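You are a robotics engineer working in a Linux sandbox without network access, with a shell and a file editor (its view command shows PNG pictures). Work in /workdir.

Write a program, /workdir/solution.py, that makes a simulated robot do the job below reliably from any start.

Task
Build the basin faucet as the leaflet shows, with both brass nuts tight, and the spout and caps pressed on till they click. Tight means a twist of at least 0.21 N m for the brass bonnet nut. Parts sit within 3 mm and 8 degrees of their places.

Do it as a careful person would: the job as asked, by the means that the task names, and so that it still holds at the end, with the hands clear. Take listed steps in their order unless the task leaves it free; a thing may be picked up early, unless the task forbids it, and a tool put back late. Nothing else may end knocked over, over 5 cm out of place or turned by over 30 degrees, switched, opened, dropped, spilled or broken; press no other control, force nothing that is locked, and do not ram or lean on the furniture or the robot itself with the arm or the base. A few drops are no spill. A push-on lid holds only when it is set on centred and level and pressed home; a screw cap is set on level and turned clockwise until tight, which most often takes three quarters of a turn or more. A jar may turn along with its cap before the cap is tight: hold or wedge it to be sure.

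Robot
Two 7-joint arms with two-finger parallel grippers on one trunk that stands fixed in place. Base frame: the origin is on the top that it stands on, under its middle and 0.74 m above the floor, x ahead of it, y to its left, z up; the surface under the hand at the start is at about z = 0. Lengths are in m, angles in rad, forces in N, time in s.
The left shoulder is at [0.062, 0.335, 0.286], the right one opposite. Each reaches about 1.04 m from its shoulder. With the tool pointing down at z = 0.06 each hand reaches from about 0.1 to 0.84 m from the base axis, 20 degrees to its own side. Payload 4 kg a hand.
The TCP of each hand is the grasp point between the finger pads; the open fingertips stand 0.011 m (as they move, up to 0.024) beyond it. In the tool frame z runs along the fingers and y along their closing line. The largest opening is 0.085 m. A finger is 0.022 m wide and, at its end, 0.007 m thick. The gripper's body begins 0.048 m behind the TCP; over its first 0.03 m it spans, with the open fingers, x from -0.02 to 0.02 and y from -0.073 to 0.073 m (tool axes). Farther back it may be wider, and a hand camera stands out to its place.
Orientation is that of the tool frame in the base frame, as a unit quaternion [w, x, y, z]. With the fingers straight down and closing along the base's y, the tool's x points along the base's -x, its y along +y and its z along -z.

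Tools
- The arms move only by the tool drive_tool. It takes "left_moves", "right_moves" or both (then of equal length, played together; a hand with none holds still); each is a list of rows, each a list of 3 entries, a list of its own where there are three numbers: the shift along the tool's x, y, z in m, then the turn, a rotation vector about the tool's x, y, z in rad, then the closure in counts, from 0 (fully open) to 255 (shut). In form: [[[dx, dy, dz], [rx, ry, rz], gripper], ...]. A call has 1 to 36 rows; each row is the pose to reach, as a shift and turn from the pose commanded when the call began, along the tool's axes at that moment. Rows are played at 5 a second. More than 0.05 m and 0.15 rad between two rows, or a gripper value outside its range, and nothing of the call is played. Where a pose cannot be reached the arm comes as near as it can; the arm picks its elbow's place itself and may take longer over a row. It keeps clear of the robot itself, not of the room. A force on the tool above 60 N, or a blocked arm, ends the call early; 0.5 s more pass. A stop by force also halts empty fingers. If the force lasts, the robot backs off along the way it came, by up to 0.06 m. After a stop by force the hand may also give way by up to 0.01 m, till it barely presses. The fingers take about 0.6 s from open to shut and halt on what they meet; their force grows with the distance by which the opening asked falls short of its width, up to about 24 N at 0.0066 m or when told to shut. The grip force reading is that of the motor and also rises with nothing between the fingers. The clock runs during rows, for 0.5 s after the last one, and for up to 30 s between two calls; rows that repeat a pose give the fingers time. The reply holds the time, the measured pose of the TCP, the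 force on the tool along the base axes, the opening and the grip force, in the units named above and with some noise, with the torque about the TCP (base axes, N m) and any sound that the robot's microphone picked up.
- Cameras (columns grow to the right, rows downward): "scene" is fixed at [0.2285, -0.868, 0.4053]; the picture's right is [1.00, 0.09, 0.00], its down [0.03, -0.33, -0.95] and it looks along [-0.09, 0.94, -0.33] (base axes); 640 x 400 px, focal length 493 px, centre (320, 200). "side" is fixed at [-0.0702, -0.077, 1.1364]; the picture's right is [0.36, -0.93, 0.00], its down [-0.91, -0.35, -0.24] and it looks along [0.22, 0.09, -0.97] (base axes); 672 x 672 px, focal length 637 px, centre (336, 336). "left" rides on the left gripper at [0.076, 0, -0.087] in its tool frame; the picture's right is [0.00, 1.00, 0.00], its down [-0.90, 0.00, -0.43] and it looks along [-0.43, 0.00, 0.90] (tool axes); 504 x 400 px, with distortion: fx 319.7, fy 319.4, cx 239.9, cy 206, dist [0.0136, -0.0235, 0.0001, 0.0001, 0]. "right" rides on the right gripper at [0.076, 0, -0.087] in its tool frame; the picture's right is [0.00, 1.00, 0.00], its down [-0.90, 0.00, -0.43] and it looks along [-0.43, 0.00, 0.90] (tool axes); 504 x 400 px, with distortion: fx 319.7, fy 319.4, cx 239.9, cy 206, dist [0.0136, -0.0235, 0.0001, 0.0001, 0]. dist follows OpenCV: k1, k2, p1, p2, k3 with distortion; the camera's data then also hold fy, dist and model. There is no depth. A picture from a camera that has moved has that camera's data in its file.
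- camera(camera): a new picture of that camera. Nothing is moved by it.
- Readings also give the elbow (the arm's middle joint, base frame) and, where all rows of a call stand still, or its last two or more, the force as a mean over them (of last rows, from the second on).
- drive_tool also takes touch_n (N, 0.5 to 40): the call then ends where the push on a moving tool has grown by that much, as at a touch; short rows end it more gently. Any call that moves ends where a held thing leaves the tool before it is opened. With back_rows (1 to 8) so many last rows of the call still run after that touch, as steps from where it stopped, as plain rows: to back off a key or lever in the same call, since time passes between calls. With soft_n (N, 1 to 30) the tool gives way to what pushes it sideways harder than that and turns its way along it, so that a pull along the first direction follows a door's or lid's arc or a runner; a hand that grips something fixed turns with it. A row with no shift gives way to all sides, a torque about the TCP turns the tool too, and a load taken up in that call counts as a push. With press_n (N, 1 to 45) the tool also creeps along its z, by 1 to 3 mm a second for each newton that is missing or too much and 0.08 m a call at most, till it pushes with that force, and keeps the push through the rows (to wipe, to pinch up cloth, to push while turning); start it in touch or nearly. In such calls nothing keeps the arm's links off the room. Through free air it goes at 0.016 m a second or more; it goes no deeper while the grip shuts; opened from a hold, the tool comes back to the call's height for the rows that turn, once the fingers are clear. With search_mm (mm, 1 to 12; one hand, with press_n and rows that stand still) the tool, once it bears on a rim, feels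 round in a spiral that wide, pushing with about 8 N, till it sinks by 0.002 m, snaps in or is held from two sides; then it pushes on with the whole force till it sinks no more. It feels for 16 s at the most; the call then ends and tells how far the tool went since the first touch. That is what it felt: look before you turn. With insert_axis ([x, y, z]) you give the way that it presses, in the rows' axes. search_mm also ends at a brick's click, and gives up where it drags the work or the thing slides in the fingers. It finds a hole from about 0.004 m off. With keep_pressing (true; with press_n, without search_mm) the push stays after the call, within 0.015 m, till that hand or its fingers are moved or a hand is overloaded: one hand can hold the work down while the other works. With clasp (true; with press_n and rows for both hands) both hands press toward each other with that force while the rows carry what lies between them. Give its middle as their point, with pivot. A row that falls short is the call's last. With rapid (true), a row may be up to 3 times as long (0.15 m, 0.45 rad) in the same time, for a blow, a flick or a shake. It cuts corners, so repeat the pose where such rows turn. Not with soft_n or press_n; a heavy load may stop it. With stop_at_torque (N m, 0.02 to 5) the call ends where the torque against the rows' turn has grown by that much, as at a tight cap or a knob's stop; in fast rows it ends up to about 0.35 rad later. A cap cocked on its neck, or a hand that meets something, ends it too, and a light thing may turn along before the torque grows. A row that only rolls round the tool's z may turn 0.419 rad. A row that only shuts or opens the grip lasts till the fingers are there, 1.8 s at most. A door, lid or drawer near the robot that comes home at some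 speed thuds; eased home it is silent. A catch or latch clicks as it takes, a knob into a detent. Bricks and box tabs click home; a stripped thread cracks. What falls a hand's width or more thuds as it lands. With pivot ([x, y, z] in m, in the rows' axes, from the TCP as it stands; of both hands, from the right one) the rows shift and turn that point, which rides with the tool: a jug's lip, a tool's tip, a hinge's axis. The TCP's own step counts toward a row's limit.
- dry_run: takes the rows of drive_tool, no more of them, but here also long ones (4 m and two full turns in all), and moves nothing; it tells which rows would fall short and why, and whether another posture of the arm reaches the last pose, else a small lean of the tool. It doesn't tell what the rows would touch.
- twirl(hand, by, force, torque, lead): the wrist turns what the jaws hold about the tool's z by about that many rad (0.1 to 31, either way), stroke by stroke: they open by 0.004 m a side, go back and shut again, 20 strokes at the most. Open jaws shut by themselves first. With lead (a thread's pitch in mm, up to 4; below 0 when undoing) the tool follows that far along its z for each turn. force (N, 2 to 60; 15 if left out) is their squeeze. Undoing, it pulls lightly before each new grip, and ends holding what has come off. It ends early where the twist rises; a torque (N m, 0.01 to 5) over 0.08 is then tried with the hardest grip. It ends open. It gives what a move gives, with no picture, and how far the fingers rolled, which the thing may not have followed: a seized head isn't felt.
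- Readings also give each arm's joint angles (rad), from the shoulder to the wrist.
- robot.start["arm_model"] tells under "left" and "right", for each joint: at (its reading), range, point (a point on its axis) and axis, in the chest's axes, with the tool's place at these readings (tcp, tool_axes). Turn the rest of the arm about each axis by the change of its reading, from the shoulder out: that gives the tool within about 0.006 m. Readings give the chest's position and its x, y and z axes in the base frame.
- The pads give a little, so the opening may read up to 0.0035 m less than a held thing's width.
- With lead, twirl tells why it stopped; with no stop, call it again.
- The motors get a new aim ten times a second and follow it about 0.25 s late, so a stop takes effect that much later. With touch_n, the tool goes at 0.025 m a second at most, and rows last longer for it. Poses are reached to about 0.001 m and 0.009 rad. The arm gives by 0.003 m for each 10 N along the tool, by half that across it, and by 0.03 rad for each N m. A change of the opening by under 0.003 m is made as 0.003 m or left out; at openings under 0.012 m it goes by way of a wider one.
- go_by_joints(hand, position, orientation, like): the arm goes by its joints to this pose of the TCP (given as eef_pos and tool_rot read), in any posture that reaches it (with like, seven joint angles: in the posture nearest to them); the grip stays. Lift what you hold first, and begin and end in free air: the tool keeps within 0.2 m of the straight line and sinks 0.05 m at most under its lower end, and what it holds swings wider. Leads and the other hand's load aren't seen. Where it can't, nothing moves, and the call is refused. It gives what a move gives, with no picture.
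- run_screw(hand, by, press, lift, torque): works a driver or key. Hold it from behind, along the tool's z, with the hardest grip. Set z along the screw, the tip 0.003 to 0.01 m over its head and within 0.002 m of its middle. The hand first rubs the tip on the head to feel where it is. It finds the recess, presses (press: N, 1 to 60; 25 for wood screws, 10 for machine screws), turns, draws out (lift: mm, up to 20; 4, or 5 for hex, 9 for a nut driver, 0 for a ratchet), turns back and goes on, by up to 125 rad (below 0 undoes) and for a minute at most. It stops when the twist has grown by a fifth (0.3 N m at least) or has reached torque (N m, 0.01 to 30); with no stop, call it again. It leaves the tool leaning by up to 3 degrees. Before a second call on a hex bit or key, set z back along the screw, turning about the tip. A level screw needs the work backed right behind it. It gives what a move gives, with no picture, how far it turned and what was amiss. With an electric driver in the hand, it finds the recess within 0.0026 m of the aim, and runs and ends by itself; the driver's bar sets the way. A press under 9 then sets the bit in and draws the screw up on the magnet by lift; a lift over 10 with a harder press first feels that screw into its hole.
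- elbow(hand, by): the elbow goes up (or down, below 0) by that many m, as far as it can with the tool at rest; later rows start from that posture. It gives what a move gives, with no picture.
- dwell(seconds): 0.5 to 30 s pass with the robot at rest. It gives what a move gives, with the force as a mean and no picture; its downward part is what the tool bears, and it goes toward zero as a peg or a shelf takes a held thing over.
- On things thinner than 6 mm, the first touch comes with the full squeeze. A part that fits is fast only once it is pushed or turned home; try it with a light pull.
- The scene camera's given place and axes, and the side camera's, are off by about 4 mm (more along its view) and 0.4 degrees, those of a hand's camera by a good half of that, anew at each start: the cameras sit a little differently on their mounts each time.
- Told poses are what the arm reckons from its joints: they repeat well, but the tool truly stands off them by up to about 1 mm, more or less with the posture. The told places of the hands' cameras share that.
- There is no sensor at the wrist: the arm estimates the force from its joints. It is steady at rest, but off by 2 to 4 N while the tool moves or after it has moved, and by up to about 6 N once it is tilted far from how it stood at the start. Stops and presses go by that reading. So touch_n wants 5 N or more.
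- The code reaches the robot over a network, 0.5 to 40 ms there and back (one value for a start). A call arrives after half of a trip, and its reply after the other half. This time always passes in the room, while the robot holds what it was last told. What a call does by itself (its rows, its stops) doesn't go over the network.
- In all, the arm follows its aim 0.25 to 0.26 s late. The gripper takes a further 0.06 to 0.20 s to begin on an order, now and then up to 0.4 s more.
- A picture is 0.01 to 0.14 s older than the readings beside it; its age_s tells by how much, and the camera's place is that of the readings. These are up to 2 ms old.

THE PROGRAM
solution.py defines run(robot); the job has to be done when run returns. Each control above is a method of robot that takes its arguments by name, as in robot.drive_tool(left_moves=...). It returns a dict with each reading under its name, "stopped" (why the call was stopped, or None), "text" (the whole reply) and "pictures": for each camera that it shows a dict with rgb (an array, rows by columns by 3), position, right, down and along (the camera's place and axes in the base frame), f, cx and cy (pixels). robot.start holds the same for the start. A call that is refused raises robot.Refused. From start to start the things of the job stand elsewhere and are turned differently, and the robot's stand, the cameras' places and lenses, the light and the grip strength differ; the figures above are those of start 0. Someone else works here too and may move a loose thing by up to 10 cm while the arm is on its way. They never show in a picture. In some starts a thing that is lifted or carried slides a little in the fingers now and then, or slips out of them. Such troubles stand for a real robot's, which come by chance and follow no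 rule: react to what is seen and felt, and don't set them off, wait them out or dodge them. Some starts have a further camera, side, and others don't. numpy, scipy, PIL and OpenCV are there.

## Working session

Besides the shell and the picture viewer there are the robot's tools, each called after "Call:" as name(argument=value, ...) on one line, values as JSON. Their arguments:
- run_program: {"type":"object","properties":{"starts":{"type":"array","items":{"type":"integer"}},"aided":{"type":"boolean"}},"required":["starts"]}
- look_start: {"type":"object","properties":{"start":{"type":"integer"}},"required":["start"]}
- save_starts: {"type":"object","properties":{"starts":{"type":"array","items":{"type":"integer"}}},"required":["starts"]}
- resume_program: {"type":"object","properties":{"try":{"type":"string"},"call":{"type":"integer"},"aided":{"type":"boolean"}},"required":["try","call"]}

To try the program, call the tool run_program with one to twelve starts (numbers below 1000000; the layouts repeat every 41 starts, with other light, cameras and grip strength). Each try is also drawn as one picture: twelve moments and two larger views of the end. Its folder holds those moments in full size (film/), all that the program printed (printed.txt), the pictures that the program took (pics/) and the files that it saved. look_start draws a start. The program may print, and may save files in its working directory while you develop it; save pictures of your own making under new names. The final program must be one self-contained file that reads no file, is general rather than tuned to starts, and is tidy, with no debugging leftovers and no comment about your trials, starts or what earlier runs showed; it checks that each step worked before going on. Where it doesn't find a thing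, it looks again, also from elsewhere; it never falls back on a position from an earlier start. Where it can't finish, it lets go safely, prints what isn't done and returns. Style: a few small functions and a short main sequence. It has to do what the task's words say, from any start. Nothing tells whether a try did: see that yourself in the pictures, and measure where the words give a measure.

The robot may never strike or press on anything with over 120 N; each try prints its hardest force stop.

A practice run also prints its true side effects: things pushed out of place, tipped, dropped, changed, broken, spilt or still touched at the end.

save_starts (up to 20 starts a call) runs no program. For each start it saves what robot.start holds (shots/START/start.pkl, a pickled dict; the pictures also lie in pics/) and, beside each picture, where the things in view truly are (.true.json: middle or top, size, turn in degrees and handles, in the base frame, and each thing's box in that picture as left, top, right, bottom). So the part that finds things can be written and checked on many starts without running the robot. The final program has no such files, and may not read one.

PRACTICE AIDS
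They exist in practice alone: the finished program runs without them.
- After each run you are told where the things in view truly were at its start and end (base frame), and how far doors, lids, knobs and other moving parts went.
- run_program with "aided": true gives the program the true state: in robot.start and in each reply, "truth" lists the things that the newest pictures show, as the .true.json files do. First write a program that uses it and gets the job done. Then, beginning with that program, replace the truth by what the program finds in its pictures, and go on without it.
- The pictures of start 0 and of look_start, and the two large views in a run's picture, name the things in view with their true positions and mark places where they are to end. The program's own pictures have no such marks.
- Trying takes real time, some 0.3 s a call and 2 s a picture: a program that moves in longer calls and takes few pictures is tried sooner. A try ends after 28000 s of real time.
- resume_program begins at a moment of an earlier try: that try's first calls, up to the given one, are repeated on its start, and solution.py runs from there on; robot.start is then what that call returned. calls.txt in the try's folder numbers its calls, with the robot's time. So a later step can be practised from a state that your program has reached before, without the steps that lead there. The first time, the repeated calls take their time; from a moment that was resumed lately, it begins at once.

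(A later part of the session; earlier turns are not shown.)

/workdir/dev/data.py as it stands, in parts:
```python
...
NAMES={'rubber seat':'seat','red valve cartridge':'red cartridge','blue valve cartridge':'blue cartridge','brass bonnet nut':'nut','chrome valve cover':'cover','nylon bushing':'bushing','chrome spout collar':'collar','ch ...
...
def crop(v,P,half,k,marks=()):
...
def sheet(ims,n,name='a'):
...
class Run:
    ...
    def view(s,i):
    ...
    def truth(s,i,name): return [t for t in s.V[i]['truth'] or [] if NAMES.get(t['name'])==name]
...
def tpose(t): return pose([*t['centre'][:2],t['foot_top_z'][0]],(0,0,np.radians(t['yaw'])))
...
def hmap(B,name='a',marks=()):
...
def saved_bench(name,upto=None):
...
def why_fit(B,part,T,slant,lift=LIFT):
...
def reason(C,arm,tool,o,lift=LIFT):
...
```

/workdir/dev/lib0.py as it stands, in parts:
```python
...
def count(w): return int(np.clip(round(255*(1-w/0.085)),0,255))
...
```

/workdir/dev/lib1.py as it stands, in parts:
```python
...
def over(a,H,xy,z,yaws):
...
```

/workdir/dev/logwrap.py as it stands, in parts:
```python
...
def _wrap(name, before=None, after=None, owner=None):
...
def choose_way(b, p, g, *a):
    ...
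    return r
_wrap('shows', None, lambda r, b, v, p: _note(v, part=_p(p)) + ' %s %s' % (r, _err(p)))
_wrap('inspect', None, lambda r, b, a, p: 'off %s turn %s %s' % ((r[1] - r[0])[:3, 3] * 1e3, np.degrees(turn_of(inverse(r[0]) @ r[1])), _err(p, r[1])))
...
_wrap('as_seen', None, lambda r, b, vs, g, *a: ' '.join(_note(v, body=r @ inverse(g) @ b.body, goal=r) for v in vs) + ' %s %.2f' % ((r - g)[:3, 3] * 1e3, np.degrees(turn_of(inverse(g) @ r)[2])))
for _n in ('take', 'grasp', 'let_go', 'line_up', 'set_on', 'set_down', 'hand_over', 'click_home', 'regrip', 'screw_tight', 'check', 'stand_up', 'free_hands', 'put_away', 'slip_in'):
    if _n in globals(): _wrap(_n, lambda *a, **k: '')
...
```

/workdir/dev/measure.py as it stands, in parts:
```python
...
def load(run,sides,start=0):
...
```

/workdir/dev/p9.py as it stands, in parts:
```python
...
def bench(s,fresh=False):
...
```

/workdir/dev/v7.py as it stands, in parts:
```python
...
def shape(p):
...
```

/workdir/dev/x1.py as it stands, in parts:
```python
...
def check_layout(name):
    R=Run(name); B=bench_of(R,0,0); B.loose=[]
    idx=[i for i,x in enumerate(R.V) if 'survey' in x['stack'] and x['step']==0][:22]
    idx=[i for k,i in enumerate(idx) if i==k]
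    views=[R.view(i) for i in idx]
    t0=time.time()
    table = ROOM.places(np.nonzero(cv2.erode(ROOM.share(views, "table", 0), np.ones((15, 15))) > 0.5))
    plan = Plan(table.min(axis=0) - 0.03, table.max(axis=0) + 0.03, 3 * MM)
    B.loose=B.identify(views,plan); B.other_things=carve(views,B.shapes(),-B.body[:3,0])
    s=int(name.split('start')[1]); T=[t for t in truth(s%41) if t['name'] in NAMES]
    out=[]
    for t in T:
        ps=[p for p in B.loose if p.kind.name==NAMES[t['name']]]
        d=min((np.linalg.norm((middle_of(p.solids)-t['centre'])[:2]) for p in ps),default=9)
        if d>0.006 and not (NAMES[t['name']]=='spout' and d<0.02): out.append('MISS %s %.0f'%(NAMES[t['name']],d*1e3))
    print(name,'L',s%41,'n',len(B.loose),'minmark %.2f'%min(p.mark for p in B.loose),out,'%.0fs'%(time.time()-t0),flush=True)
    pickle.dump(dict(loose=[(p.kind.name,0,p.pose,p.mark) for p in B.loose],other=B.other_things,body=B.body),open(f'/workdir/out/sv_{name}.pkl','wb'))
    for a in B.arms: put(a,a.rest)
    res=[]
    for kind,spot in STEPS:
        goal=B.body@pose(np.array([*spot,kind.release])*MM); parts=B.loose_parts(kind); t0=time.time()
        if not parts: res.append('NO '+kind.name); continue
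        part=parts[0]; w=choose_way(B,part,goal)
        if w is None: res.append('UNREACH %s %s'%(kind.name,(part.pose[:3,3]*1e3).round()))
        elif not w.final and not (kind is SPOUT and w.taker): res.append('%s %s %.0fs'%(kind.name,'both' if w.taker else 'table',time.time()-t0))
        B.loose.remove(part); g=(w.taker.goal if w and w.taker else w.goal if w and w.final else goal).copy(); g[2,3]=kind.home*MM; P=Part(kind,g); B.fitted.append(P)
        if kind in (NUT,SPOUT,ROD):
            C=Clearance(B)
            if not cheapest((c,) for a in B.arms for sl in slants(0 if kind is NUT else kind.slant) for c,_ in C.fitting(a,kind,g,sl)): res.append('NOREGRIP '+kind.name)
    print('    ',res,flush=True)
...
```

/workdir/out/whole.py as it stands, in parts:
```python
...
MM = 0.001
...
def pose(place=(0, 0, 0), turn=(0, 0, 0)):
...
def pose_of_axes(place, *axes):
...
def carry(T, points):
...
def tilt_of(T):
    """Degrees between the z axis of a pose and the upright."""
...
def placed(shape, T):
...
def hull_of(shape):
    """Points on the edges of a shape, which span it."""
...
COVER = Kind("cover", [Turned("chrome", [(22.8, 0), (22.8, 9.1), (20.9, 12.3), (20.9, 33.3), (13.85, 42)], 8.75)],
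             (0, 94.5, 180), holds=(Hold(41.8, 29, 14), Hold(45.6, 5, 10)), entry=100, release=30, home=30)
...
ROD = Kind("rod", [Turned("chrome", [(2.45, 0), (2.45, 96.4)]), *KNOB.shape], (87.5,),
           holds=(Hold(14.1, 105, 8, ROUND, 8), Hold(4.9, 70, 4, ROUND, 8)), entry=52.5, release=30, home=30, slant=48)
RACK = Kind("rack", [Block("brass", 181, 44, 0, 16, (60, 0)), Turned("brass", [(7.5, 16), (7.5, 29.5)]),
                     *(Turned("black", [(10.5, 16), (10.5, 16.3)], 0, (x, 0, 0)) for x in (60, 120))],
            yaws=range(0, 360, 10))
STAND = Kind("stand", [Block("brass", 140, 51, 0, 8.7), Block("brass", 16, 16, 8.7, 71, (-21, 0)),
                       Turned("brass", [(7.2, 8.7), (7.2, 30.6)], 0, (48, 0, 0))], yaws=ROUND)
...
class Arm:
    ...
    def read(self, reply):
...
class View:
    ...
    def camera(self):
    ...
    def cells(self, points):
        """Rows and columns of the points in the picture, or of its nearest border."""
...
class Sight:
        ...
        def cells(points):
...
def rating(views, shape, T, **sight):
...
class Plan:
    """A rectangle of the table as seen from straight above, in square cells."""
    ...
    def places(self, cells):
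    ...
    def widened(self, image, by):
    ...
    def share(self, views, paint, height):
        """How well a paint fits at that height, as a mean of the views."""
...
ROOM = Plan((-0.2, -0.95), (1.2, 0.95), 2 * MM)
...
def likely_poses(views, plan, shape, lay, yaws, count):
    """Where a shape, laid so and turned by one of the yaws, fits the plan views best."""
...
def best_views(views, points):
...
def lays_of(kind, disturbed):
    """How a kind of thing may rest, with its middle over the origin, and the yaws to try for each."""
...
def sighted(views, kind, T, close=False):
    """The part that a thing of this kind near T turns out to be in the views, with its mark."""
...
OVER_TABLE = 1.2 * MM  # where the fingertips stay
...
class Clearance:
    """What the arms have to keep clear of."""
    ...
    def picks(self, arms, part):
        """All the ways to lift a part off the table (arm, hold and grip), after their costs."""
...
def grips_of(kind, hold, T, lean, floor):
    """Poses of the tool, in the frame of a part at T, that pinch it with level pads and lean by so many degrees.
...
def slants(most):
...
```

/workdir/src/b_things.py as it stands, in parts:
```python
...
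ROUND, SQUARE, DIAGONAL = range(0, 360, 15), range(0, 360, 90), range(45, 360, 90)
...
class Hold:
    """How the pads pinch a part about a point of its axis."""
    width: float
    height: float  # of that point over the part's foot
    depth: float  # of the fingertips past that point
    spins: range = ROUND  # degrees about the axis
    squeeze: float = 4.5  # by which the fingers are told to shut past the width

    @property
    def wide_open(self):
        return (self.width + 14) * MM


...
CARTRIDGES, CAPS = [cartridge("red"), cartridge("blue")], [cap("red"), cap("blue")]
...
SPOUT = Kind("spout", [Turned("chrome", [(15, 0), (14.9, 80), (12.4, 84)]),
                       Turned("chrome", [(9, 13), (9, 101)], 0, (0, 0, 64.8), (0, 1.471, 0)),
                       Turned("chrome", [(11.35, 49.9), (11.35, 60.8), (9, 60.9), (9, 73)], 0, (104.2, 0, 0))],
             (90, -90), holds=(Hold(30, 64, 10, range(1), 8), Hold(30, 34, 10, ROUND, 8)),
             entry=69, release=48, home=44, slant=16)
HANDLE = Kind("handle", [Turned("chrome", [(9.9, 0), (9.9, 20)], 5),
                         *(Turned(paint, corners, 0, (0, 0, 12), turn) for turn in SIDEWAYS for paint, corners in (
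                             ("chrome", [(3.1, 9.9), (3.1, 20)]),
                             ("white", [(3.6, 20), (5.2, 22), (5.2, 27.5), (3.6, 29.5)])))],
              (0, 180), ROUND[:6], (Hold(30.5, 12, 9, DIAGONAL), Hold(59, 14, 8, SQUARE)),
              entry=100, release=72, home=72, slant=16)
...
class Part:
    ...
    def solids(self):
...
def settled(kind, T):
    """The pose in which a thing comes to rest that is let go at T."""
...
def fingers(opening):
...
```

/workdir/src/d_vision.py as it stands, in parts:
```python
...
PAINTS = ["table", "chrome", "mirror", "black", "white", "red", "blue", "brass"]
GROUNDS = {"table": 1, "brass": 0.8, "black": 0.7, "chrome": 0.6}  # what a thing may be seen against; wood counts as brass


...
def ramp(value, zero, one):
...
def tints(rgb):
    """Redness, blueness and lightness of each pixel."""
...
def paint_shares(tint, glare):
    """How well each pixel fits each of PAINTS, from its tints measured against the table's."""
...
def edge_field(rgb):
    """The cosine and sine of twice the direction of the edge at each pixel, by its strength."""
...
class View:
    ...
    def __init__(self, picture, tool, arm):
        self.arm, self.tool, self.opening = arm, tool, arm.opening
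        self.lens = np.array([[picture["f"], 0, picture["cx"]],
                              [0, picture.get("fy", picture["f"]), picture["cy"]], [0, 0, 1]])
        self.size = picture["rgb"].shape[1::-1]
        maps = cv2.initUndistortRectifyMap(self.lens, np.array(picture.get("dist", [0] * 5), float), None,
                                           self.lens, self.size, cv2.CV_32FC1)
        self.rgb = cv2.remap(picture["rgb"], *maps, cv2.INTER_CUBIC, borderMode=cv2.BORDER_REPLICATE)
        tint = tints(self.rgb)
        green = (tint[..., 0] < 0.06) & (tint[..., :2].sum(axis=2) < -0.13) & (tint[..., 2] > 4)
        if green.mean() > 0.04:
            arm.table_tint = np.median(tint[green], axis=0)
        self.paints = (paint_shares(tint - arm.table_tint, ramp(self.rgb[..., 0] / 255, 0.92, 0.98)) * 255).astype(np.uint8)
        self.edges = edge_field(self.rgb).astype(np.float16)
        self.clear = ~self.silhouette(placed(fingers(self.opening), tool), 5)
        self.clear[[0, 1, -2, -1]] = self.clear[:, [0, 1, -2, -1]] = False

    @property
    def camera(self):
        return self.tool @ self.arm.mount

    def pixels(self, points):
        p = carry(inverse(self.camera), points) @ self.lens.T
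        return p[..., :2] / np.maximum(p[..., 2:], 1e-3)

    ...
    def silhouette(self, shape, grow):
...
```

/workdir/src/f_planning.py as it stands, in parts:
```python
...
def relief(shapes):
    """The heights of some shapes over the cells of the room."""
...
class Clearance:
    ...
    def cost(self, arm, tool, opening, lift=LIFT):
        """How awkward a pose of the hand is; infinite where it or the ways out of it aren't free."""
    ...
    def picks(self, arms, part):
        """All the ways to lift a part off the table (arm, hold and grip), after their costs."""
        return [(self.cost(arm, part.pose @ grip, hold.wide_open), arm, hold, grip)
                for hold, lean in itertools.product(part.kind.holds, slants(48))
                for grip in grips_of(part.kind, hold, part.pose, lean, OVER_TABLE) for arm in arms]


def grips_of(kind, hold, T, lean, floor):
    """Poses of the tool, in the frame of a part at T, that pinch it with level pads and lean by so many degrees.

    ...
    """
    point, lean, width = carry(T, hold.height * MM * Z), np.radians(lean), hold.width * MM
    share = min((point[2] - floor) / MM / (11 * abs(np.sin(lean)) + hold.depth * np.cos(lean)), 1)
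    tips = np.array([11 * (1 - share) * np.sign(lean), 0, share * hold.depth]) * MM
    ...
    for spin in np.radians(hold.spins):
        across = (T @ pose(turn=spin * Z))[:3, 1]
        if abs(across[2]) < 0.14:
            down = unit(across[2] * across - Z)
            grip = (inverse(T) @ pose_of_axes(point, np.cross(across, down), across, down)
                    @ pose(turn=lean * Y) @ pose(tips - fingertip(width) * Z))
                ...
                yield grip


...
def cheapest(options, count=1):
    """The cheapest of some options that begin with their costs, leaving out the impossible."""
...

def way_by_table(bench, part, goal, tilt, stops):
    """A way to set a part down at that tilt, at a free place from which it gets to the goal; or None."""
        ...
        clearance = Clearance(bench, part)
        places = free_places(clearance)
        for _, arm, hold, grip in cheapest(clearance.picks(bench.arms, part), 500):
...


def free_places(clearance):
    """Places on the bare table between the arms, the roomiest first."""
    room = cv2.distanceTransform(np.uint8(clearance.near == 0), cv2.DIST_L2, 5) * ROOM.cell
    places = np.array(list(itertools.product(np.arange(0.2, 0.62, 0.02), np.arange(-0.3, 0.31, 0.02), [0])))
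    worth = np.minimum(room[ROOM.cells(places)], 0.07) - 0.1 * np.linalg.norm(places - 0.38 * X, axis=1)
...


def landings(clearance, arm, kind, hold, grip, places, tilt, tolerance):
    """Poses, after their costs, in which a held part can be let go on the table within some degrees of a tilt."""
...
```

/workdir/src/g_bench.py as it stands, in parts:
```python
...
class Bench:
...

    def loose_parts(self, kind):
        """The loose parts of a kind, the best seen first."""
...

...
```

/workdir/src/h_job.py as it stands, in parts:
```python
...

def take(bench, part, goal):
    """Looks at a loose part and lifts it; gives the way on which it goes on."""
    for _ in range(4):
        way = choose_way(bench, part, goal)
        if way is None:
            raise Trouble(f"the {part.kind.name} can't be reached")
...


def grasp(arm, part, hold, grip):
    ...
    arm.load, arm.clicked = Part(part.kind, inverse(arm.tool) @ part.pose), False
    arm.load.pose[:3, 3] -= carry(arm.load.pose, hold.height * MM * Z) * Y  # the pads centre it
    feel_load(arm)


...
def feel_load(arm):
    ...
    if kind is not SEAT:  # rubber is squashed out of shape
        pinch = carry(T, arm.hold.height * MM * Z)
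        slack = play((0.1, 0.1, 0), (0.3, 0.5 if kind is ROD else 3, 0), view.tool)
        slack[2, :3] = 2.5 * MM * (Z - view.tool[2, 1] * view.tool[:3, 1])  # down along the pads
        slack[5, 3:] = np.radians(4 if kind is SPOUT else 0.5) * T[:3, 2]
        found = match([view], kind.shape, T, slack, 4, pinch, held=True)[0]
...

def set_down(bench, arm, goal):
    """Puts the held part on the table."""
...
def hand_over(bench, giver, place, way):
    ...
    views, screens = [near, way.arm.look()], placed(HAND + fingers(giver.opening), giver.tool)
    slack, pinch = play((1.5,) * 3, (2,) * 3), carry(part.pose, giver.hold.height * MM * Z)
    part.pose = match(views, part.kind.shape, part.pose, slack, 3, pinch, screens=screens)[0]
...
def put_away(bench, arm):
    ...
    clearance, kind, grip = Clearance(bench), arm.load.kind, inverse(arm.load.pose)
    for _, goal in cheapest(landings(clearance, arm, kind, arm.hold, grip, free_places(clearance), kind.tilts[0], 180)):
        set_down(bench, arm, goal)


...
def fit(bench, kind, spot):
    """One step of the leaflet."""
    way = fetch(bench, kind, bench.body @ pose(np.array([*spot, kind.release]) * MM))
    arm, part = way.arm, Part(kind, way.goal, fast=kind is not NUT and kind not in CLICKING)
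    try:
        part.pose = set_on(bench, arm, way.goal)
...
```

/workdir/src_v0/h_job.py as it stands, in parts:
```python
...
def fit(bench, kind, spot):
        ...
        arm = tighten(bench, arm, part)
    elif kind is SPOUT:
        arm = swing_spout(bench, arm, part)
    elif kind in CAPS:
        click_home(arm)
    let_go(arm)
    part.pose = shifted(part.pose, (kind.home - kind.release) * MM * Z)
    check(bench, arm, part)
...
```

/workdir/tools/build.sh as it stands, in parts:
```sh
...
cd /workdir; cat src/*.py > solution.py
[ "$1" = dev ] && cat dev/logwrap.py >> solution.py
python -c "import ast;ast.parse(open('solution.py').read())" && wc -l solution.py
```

View /workdir/out/a.png

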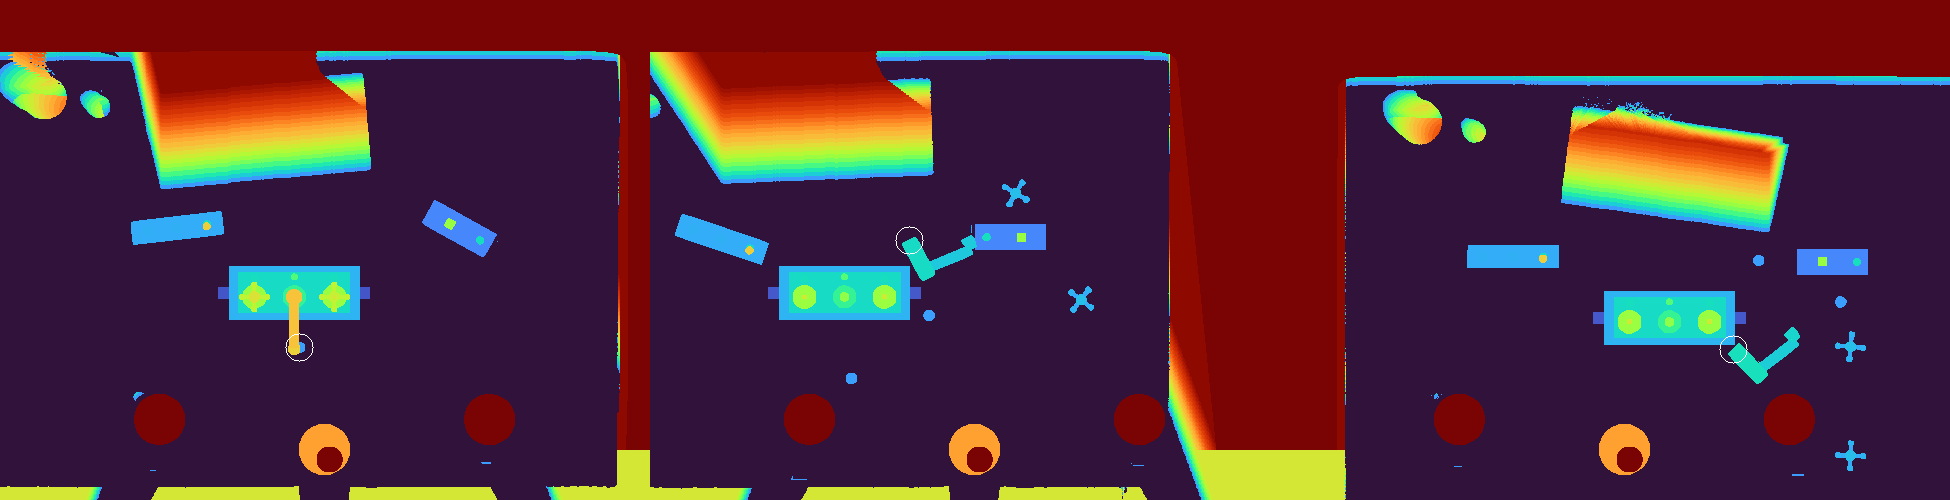

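```bash
cd /workdir/dev && cat > x4.py <<'E'
from data import *
for L in range(41):
    T=truth(L); f=[t for t in T if 'faucet' in t['name']]
    if L==0: print([t['name'] for t in T])
    f=f[0]; turned=L in (3,13,14,27,35)
    print(L,f['name'],f['centre'],f['yaw'],end=' ') if L<2 else None
    front=np.array([0,1.,0]) if turned else np.array([-1.,0,0]); post=np.array(f['centre'])+front*.0085
    for t in T:
        if NAMES.get(t['name']) in ('handle','red cap','blue cap'):
            d=(np.array(t['centre'])-post)*(1,1,0); a=np.clip(d@front,0,.104); dist=np.linalg.norm(d-a*front)
            if dist<.09: print('L',L,t['name'],(d*1e3).round(),round(dist*1e3))
R=Run('022_start118'); views=[R.view(i) for i in range(22)]
ims=[]
for t in truth(36):
    if t['name']=='chrome valve cover':
        T=tpose(t); p=sighted(views,COVER,T); print(t['centre'],p.mark)
        vs=best_views(views,hull_of(placed(COVER.shape,T))); print(len(vs),[rating([v],COVER.shape,p.pose) for v in vs])
        ims+=[crop(v,T[:3,3],60,3,[(COVER.shape,p.pose)]) for v in vs]
T=pose((.605,-.636,0)); ims+=[crop(v,T[:3,3],60,3,[(COVER.shape,T)]) for v in best_views(views,hull_of(placed(COVER.shape,T)))]
sheet(ims,3)
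E
python x4.py
```

```text
['rubber seat', 'red valve cartridge', 'chrome valve cover', 'cross handle', 'rubber seat', 'blue valve cartridge', 'chrome valve cover', 'cross handle', 'nylon bushing', 'chrome spout collar', 'drain lift rod', 'brass bonnet nut', 'red index cap', 'brass bonnet nut', 'blue index cap', 'chrome spout']Traceback (most recent call last):
  File "/workdir/dev/x4.py", line 5, in <module>
    f=f[0]; turned=L in (3,13,14,27,35)
      ~^^^
IndexError: list index out of range
```

View /workdir/out/a.png

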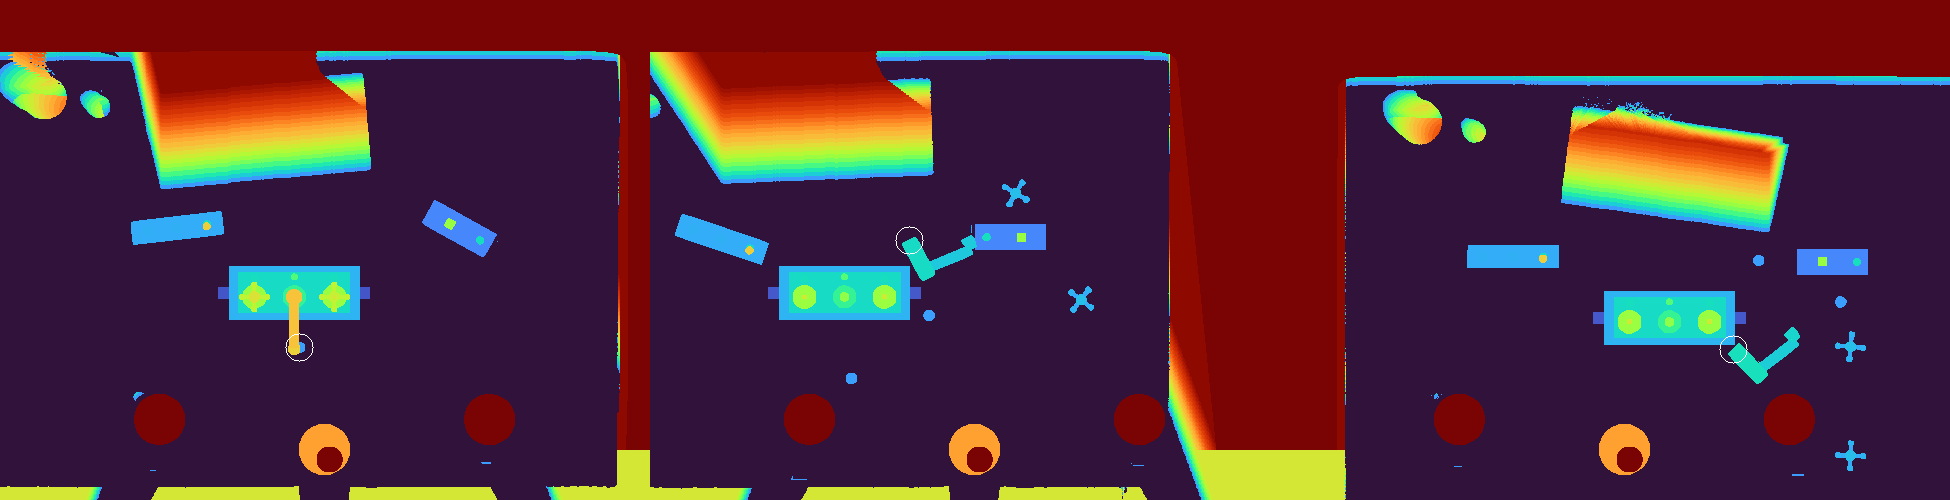

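```bash
cd /workdir/dev && cat > x4.py <<'E'
from data import *
R=Run('022_start118'); views=[R.view(i) for i in range(22)]
ims=[]
for t in truth(36):
    if t['name']=='chrome valve cover':
        T=tpose(t); p=sighted(views,COVER,T); print(t['centre'],p.mark)
        vs=best_views(views,hull_of(placed(COVER.shape,T))); print(len(vs),[rating([v],COVER.shape,p.pose) for v in vs])
        ims+=[crop(v,T[:3,3],60,3,[(COVER.shape,p.pose)]) for v in vs]
T=pose((.605,-.636,0)); ims+=[crop(v,T[:3,3],60,3,[(COVER.shape,T)]) for v in best_views(views,hull_of(placed(COVER.shape,T)))]
sheet(ims,4)
table = ROOM.places(np.nonzero(cv2.erode(ROOM.share(views, "table", 0), np.ones((15, 15))) > 0.5))
plan = Plan(table.min(axis=0) - 0.03, table.max(axis=0) + 0.03, 3 * MM)
for lay,yaws in lays_of(COVER,False):
    for T in likely_poses(views,plan,COVER.shape,lay,yaws,12): print(T[:2,3],sighted(views,COVER,T).mark)
E
python x4.py
```

```text
[0.447, 0.069, 0.021] 0.6208631701315797
3 [array([0.485, 0.931, 0.981]), array([0.356, 0.916, 0.987]), array([0.442, 0.941, 0.907])]
[0.44, 0.331, 0.021] 0.6886629334348046
3 [array([0.458, 0.955, 0.989]), array([0.446, 0.977, 0.992]), array([0.375, 0.978, 0.985])]
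[0.449 0.069] 0.6208974398689123
[0.197 0.081] 0.3364361425479838
[ 0.404 -0.63 ] 0.1306196259822729
[ 0.65  -0.636] 0.15862057133756988
[ 0.602 -0.633] 0.16606734321221103
[ 0.224 -0.354] 0.22702902494843388
[ 0.41  -0.234] 0.18381736809986118
[ 0.533 -0.633] 0.13810058152446203
[ 0.053 -0.021] 0.16587327645407432
[ 0.473 -0.63 ] 0.13273105525263065
[0.05  0.024] 0.2654115110428137
[ 0.458 -0.15 ] 0.19353704888693213
```

View /workdir/out/a.png

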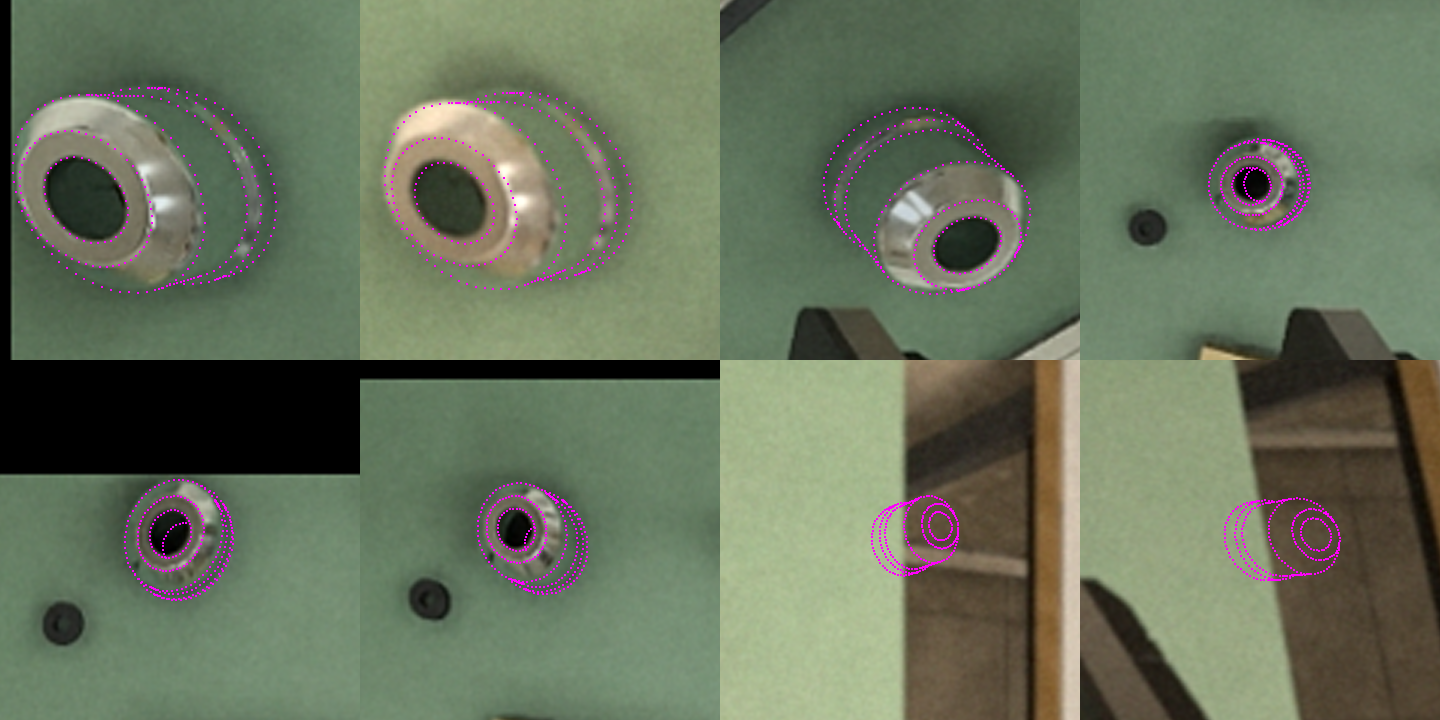

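```bash
cd /workdir/dev && cat > x5.py <<'E'
from data import *
R=Run('022_start118'); views=[R.view(i) for i in range(22)]
table = ROOM.places(np.nonzero(cv2.erode(ROOM.share(views, "table", 0), np.ones((15, 15))) > 0.5))
plan = Plan(table.min(axis=0) - 0.03, table.max(axis=0) + 0.03, 3 * MM)
ch=plan.share(views,'chrome',.035); g=plan.share(views,'table',.035)
bulky = plan.widened(1 - plan.widened(np.uint8(g > 0.5), 0.06), 0.065)
im=np.dstack([bulky*.6,g*.6,ch]); im=cv2.resize(np.uint8(im*255)[::-1,::-1],None,fx=3,fy=3); cv2.imwrite('/workdir/out/a.png',im)
c=plan.cells(np.array([[.44,.331,0]])); print(ch[c[0][0]-8:c[0][0]+9,c[1][0]].round(1),bulky[c])
for v in views:
    P=np.array([[.44,.331,.04]]); 
    if v.clear[v.cells(P)]: print(v.x['call'],v.arm.side,v.camera[:3,3].round(2),[t['centre'] for t in v.x['truth'] if t['name']=='chrome valve cover'],v.paints[v.cells(P+[.015,0,-.002])][0])
E
python x5.py
```

```text
[0.  0.4 0.7 0.8 0.8 0.7 0.3 0.5 0.3 0.4 0.6 0.8 0.8 0.3 0.1 0.  0. ] [0]
7 left [0.38 0.27 0.52] [[0.447, 0.069, 0.021], [0.44, 0.331, 0.021]] [255   0 255   0   0   0   0   0]
10 left [0.45 0.27 0.52] [[0.447, 0.069, 0.021], [0.44, 0.331, 0.021]] [125 165 165  19   0   0   0   0]
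13 left [0.57 0.22 0.52] [[0.447, 0.069, 0.021], [0.44, 0.331, 0.021]] [255   0 255  24   0   0   0   0]
21 left [0.53 0.17 0.52] [[0.447, 0.069, 0.021], [0.44, 0.331, 0.021]] [  0 255 255 190   0   0   0   0]
26 left [0.38 0.1  0.52] [[0.447, 0.069, 0.021], [0.44, 0.331, 0.021]] [255   0 255   0   0   0   0   0]
31 left [0.36 0.19 0.52] [[0.447, 0.069, 0.021], [0.44, 0.331, 0.021]] [255   0 255   0   0   0   0   0]
```

View /workdir/out/a.png

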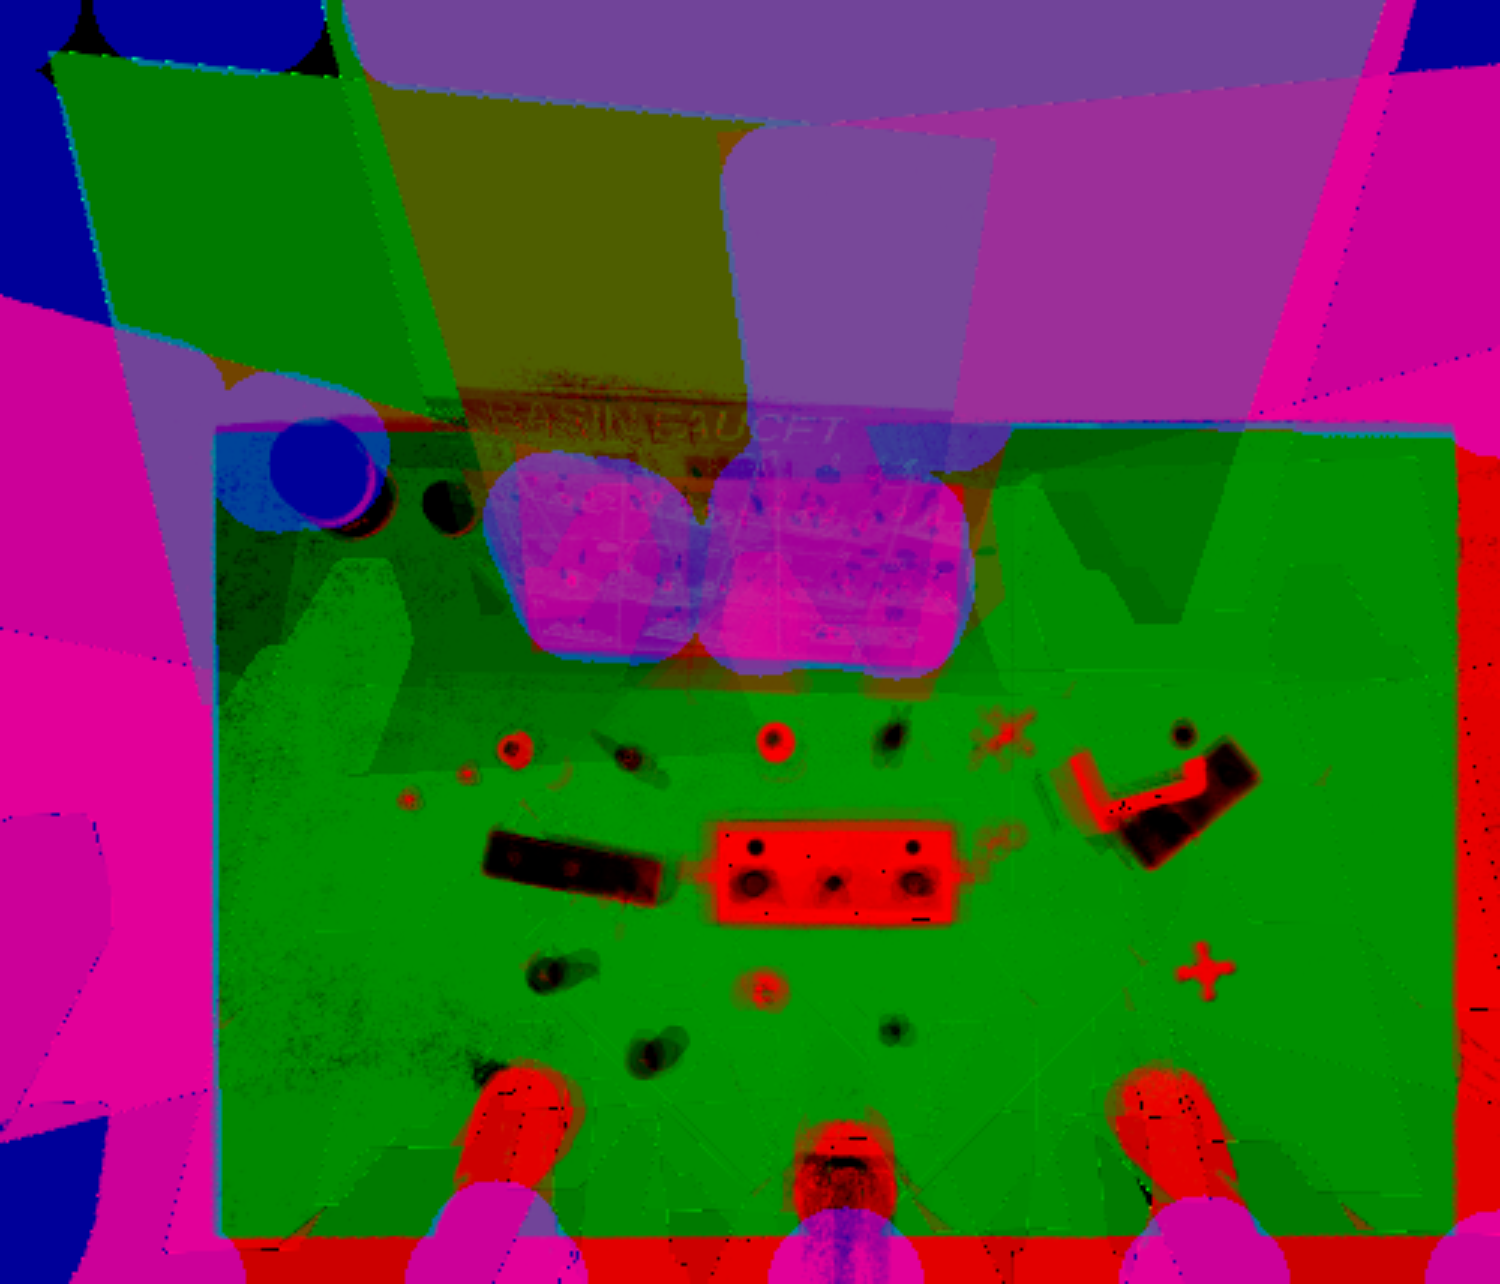

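```bash
cd /workdir && cat > tools/sub.py <<'E'
def sub(f,a,b,n=1):
    f='/workdir/'+f; s=open(f).read(); assert s.count(a)==n,(f,a,s.count(a)); open(f,'w').write(s.replace(a,b))
E
python - <<'E'
import sys; sys.path.insert(0,'tools')
from sub import sub
f='src/d_vision.py'
sub(f,'''        tint = tints(self.rgb)
        green = (tint[..., 0] < 0.06) & (tint[..., :2].sum(axis=2) < -0.13) & (tint[..., 2] > 4)
        if green.mean() > 0.04:
            arm.table_tint = np.median(tint[green], axis=0)
        self.paints = (paint_shares(tint - arm.table_tint, ramp(self.rgb[..., 0] / 255, 0.92, 0.98)) * 255).astype(np.uint8)
        self.edges = edge_field(self.rgb).astype(np.float16)
        self.clear = ~self.silhouette(placed(fingers(self.opening), tool), 5)
        self.clear[[0, 1, -2, -1]] = self.clear[:, [0, 1, -2, -1]] = False
''','''        self.clear = ~self.silhouette(placed(fingers(self.opening), tool), 5)
        self.clear[[0, 1, -2, -1]] = self.clear[:, [0, 1, -2, -1]] = False
        tint, cells = tints(self.rgb), self.cells(self.camera[:3, 3] * (1, 1, 0) + BENEATH)
        red, blue, light = tint[cells].T
        green = self.clear[cells] & (red < 0.06) & (red + blue < -0.13) & (light > 4)
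        if green.sum() > 60:
            arm.table_tint = np.median(tint[cells][green], axis=0)
        self.paints = np.uint8(255 * paint_shares(tint - arm.table_tint, ramp(self.rgb[..., 0] / 255, 0.92, 0.98)))
        self.edges = edge_field(self.rgb).astype(np.float16)
''')
sub(f,'''GROUNDS = {"table": 1, "brass": 0.8, "black": 0.7, "chrome": 0.6}  # what a thing may be seen against; wood counts as brass
''','''GROUNDS = {"table": 1, "brass": 0.8, "black": 0.7, "chrome": 0.6}  # what things are seen against; wood is like brass
BENEATH = np.mgrid[-220:221:7, -220:221:7, :1].reshape(3, -1).T * MM  # where the table's tint is taken, under a camera
''')
f='src/g_bench.py'
sub(f,'Plan(table.min(axis=0) - 0.03, table.max(axis=0) + 0.03, 3 * MM)','Plan(table.min(axis=0) - 0.09, table.max(axis=0) + 0.09, 3 * MM)')
sub(f,'''    def loose_parts(self, kind):''','''    def under_spout(self):
        """The cells from which a part can't be lifted once the spout is on."""
        return ROOM.widened(relief([] if self.body is None else [placed(SPOUT.shape, self.body)]), 0.025) > 0

    def loose_parts(self, kind):''')
f='src/b_things.py'
sub(f,'''    """How the pads pinch a part about a point of its axis."""
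    width: float
    height: float  # of that point over the part's foot
    depth: float  # of the fingertips past that point
    spins: range = ROUND  # degrees about the axis
    squeeze: float = 4.5  # by which the fingers are told to shut past the width

''','''    """How the pads pinch a part about a point on the axis of one of its solids."""
    width: float
    height: float  # of that point along the axis
    depth: float  # of the fingertips past that point
    spins: range = ROUND  # degrees about the axis
    squeeze: float = 4.5  # by which the fingers are told to shut past the width
    solid: int = 0

    def pinch(self, kind, T):
        """The pose of the pinched point, with z along the axis, on a part at T."""
        return T @ kind.shape[self.solid].frame @ pose(self.height * MM * Z)

''')
sub(f,'''(90, -90), holds=(Hold(30, 64, 10, range(1), 8), Hold(30, 34, 10, ROUND, 8)),
             entry''','''(90, -90), holds=(Hold(30, 64, 10, range(1), 8), Hold(30, 34, 10, ROUND, 8), Hold(18, 45, 10, ROUND, 8, 1)),
             entry''')
f='src/f_planning.py'
sub(f,'''    point, lean, width = carry(T, hold.height * MM * Z), np.radians(lean), hold.width * MM
    share = min((point[2] - floor)''','''    pinch, lean, width = hold.pinch(kind, T), np.radians(lean), hold.width * MM
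    share = min((pinch[2, 3] - floor)''')
sub(f,'across = (T @ pose(turn=spin * Z))[:3, 1]','across = (pinch @ pose(turn=spin * Z))[:3, 1]')
sub(f,'pose_of_axes(point, np.cross(across, down)','pose_of_axes(pinch[:3, 3], np.cross(across, down)')
sub(f,'''def free_places(clearance):
    """Places on the bare table between the arms, the roomiest first."""
    room = cv2.distanceTransform(np.uint8(clearance.near == 0), cv2.DIST_L2, 5) * ROOM.cell
''','''def free_places(bench, clearance):
    """Places on the bare table between the arms, the roomiest first."""
    room = cv2.distanceTransform(np.uint8(clearance.near + bench.under_spout() == 0), cv2.DIST_L2, 5) * ROOM.cell
''')
sub(f,'places = free_places(clearance)','places = free_places(bench, clearance)')
sub(f,'def way_by_table(bench, part, goal, tilt, stops):','def way_by_table(bench, part, goal, tilt=0, stops=1):')
sub(f,'''        return [(self.cost(arm, part.pose @ grip, hold.wide_open), arm, hold, grip)
''','''        return [(self.cost(arm, part.pose @ grip, hold.wide_open) + hold.solid / 3, arm, hold, grip)
''')
f='src/h_job.py'
sub(f,'def take(bench, part, goal):','def take(bench, part, goal, choose=choose_way):')
sub(f,'        way = choose_way(bench, part, goal)\n        if way is None','        way = choose(bench, part, goal)\n        if way is None')
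sub(f,'carry(arm.load.pose, hold.height * MM * Z) * Y','hold.pinch(part.kind, arm.load.pose)[:3, 3] * Y')
sub(f,'''        pinch = carry(T, arm.hold.height * MM * Z)
''','''        axis, pinch = arm.hold.pinch(kind, T)[:3, 2:].T
''')
sub(f,'else 0.5) * T[:3, 2]','else 0.5) * axis')
sub(f,'carry(part.pose, giver.hold.height * MM * Z)','giver.hold.pinch(part.kind, part.pose)[:3, 3]')
sub(f,'''    for _, goal in cheapest(landings(clearance, arm, kind, arm.hold, grip, free_places(clearance), kind.tilts[0], 180)):
        set_down(bench, arm, goal)
''','''    places = free_places(bench, clearance)
    for _, goal in cheapest(landings(clearance, arm, kind, arm.hold, grip, places, kind.tilts[0], 180)):
        set_down(bench, arm, goal)


def make_room_for_spout(bench):
    """Moves the parts aside that the spout would stand over."""
    for part in list(bench.loose):
        if part.kind in (HANDLE, *CAPS) and bench.under_spout()[ROOM.cells(hull_of(part.solids))].any():
            way = take(bench, part, bench.body @ pose(0.1 * Z), way_by_table)
            set_down(bench, way.arm, way.goal)
''')
sub(f,'''    """One step of the leaflet."""
''','''    """One step of the leaflet."""
    if kind is SPOUT:
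        make_room_for_spout(bench)
''')
sub('dev/logwrap.py',"_wrap('shows'","take.__defaults__ = (choose_way,)\n_wrap('shows'")
sub('dev/logwrap.py',"'free_hands',","'free_hands', 'make_room_for_spout',")
sub('dev/x1.py','- 0.03, table.max(axis=0) + 0.03','- 0.09, table.max(axis=0) + 0.09')
sub('dev/x1.py',"        part=parts[0];","""        if kind is SPOUT:
            for q in list(B.loose):
                if q.kind in (HANDLE,*CAPS) and B.under_spout()[ROOM.cells(hull_of(q.solids))].any():
                    w=way_by_table(B,q,B.body@pose(.1*Z)); res.append('ASIDE %s %s'%(q.kind.name,w and w.goal[:2,3].round(2)))
                    if w: q.pose=settled(q.kind,w.goal)
        part=parts[0];""")
sub('dev/x1.py',"        B.loose.remove(part);","        if w and w.hold.solid: res.append('by arm')\n        B.loose.remove(part);")
E
cd dev; (timeout 1500 python x1.py $(cd ../runs; ls -d 022_* | head -6;  ls -d 019_* | head -6) > ../out/x1a.txt 2>&1 &) ; timeout 575 python x1.py $(cd ../runs; ls -d 022_* | tail -6; ls -d 019_* | tail -6) > ../out/x1b.txt 2>&1; cat ../out/x1a.txt ../out/x1b.txt
```

```text
022_start112 L 30 n 18 minmark 0.22 [] 38s
     []
022_start113 L 31 n 18 minmark 0.24 [] 36s
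     ['seat table 1s']
022_start114 L 32 n 18 minmark 0.24 [] 42s
     ['ASIDE blue cap [ 0.44 -0.08]']
022_start115 L 33 n 18 minmark 0.29 [] 30s
     ['seat table 1s', 'cover table 2s', 'by arm']
022_start116 L 34 n 18 minmark 0.23 [] 25s
     ['seat table 1s']
022_start117 L 35 n 17 minmark 0.34 [] 32s
     ['blue cartridge table 1s', 'cover table 1s', 'UNREACH spout [ 182. -189.   17.]']
019_start100 L 18 n 18 minmark 0.26 [] 23s
     ['seat table 2s', 'UNREACH spout [ 489. -168.   11.]']
019_start101 L 19 n 18 minmark 0.22 [] 23s
     ['by arm']
019_start102 L 20 n 18 minmark 0.32 [] 22s
     []
019_start103 L 21 n 18 minmark 0.24 [] 24s
     ['seat table 1s', 'spout table 2s', 'by arm']
019_start104 L 22 n 18 minmark 0.27 [] 21s
     []
019_start105 L 23 n 18 minmark 0.10 [] 26s
     ['seat table 2s', 'seat table 1s', 'red cartridge table 1s', 'ASIDE handle [0.44 0.  ]']
022_start118 L 36 n 18 minmark 0.22 [] 41s
     ['handle table 1s']
022_start119 L 37 n 18 minmark 0.27 ['MISS spout 21'] 37s
     ['seat table 2s']
022_start120 L 38 n 18 minmark 0.25 [] 38s
     ['seat table 2s']
022_start121 L 39 n 18 minmark 0.27 ['MISS spout 20'] 33s
     ['handle table 1s']
022_start122 L 40 n 18 minmark 0.24 [] 24s
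     ['by arm', 'handle table 1s', 'handle table 1s']
022_start123 L 0 n 18 minmark 0.29 [] 28s
     ['red cartridge table 2s', 'handle table 1s']
019_start106 L 24 n 18 minmark 0.24 [] 22s
     []
019_start107 L 25 n 18 minmark 0.17 [] 22s
     []
019_start108 L 26 n 18 minmark 0.26 [] 23s
     ['seat table 1s', 'red cartridge table 1s', 'ASIDE red cap [ 0.38 -0.04]']
019_start109 L 27 n 18 minmark 0.28 [] 25s
     ['ASIDE handle [ 0.34 -0.08]']
019_start110 L 28 n 18 minmark 0.22 [] 22s
     ['ASIDE handle [0.44 0.  ]', 'UNREACH blue cap [ 238. -193.    0.]']
019_start111 L 29 n 18 minmark 0.23 [] 27s
     ['blue cartridge table 2s', 'cover table 2s', 'collar table 1s', 'handle table 1s', 'handle table 1s']
```

```bash
cd /workdir/dev && cat > x3.py <<'E'
from data import *
ims=[]
for a in sys.argv[1:]:
    s,k=a.split(':'); R,B,p,g=saved_bench(s,int(k))
    print(s,p.kind.name,p.pose[:3,3]*1e3,tilt_of(p.pose),'body',B.body[:3,3]*1e3,[(q.kind.name,round(q.mark,2)) for q in B.loose if q.kind in (RACK,STAND,ROD)])
    C=Clearance(B,p); pk=cheapest(C.picks(B.arms,p),500); print(len(pk),[(round(c,2),a.side,h.width,h.height) for c,a,h,_ in pk[:6]])
    for arm in B.arms:
        for hold in p.kind.holds: print('  ',arm.side,hold.width,hold.height,dict(collections.Counter(reason(C,arm,p.pose@g_,hold.wide_open) for lean in slants(48) for g_ in grips_of(p.kind,hold,p.pose,lean,OVER_TABLE))))
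    if pk:
        for sl in slants(p.kind.slant): why_fit(B,p,g,sl,.1)
    hmap(B,'h',[p.pose[:3,3]]); im=cv2.imread('/workdir/out/h.png'); ims.append(im[50:650,150:800])
sheet(ims,3)
E
python x3.py 022_start117:10 019_start100:10 019_start110:14
```

```text
022_start117 spout [ 181.519 -188.771   16.839] 82.69371791382439 body [509.596  45.208  -0.254] [('rack', np.float64(0.68)), ('rod', np.float64(0.34))]
0 []
   left 30 64 {}
   left 30 34 {'handg': 13, 'fingers': 8, 'colg': 1, 'ikg': 2}
   left 18 45 {'fingers': 48}
   right 30 64 {}
   right 30 34 {'ikg': 16, 'fingers': 8}
   right 18 45 {'fingers': 48}
019_start100 spout [ 488.793 -168.31    10.817] 85.04068614124412 body [304.091 159.579  -0.308] [('rack', np.float64(0.6)), ('stand', np.float64(0.38)), ('rod', np.float64(0.26))]
0 []
   left 30 64 {}
   left 30 34 {'fingers': 16, 'handg': 10}
   left 18 45 {'fingers': 26}
   right 30 64 {}
   right 30 34 {'fingers': 16, 'handg': 10}
   right 18 45 {'fingers': 26}
019_start110 blue cap [ 238.406 -193.309    0.   ] 0.0 body [ 303.806 -140.366   -0.487] [('rack', np.float64(0.49)), ('stand', np.float64(0.54)), ('rod', np.float64(0.22))]
0 []
   left 20.9 9 {'fingers': 310, 'handg': 2}
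   right 20.9 9 {'fingers': 310, 'ikg': 2}
```

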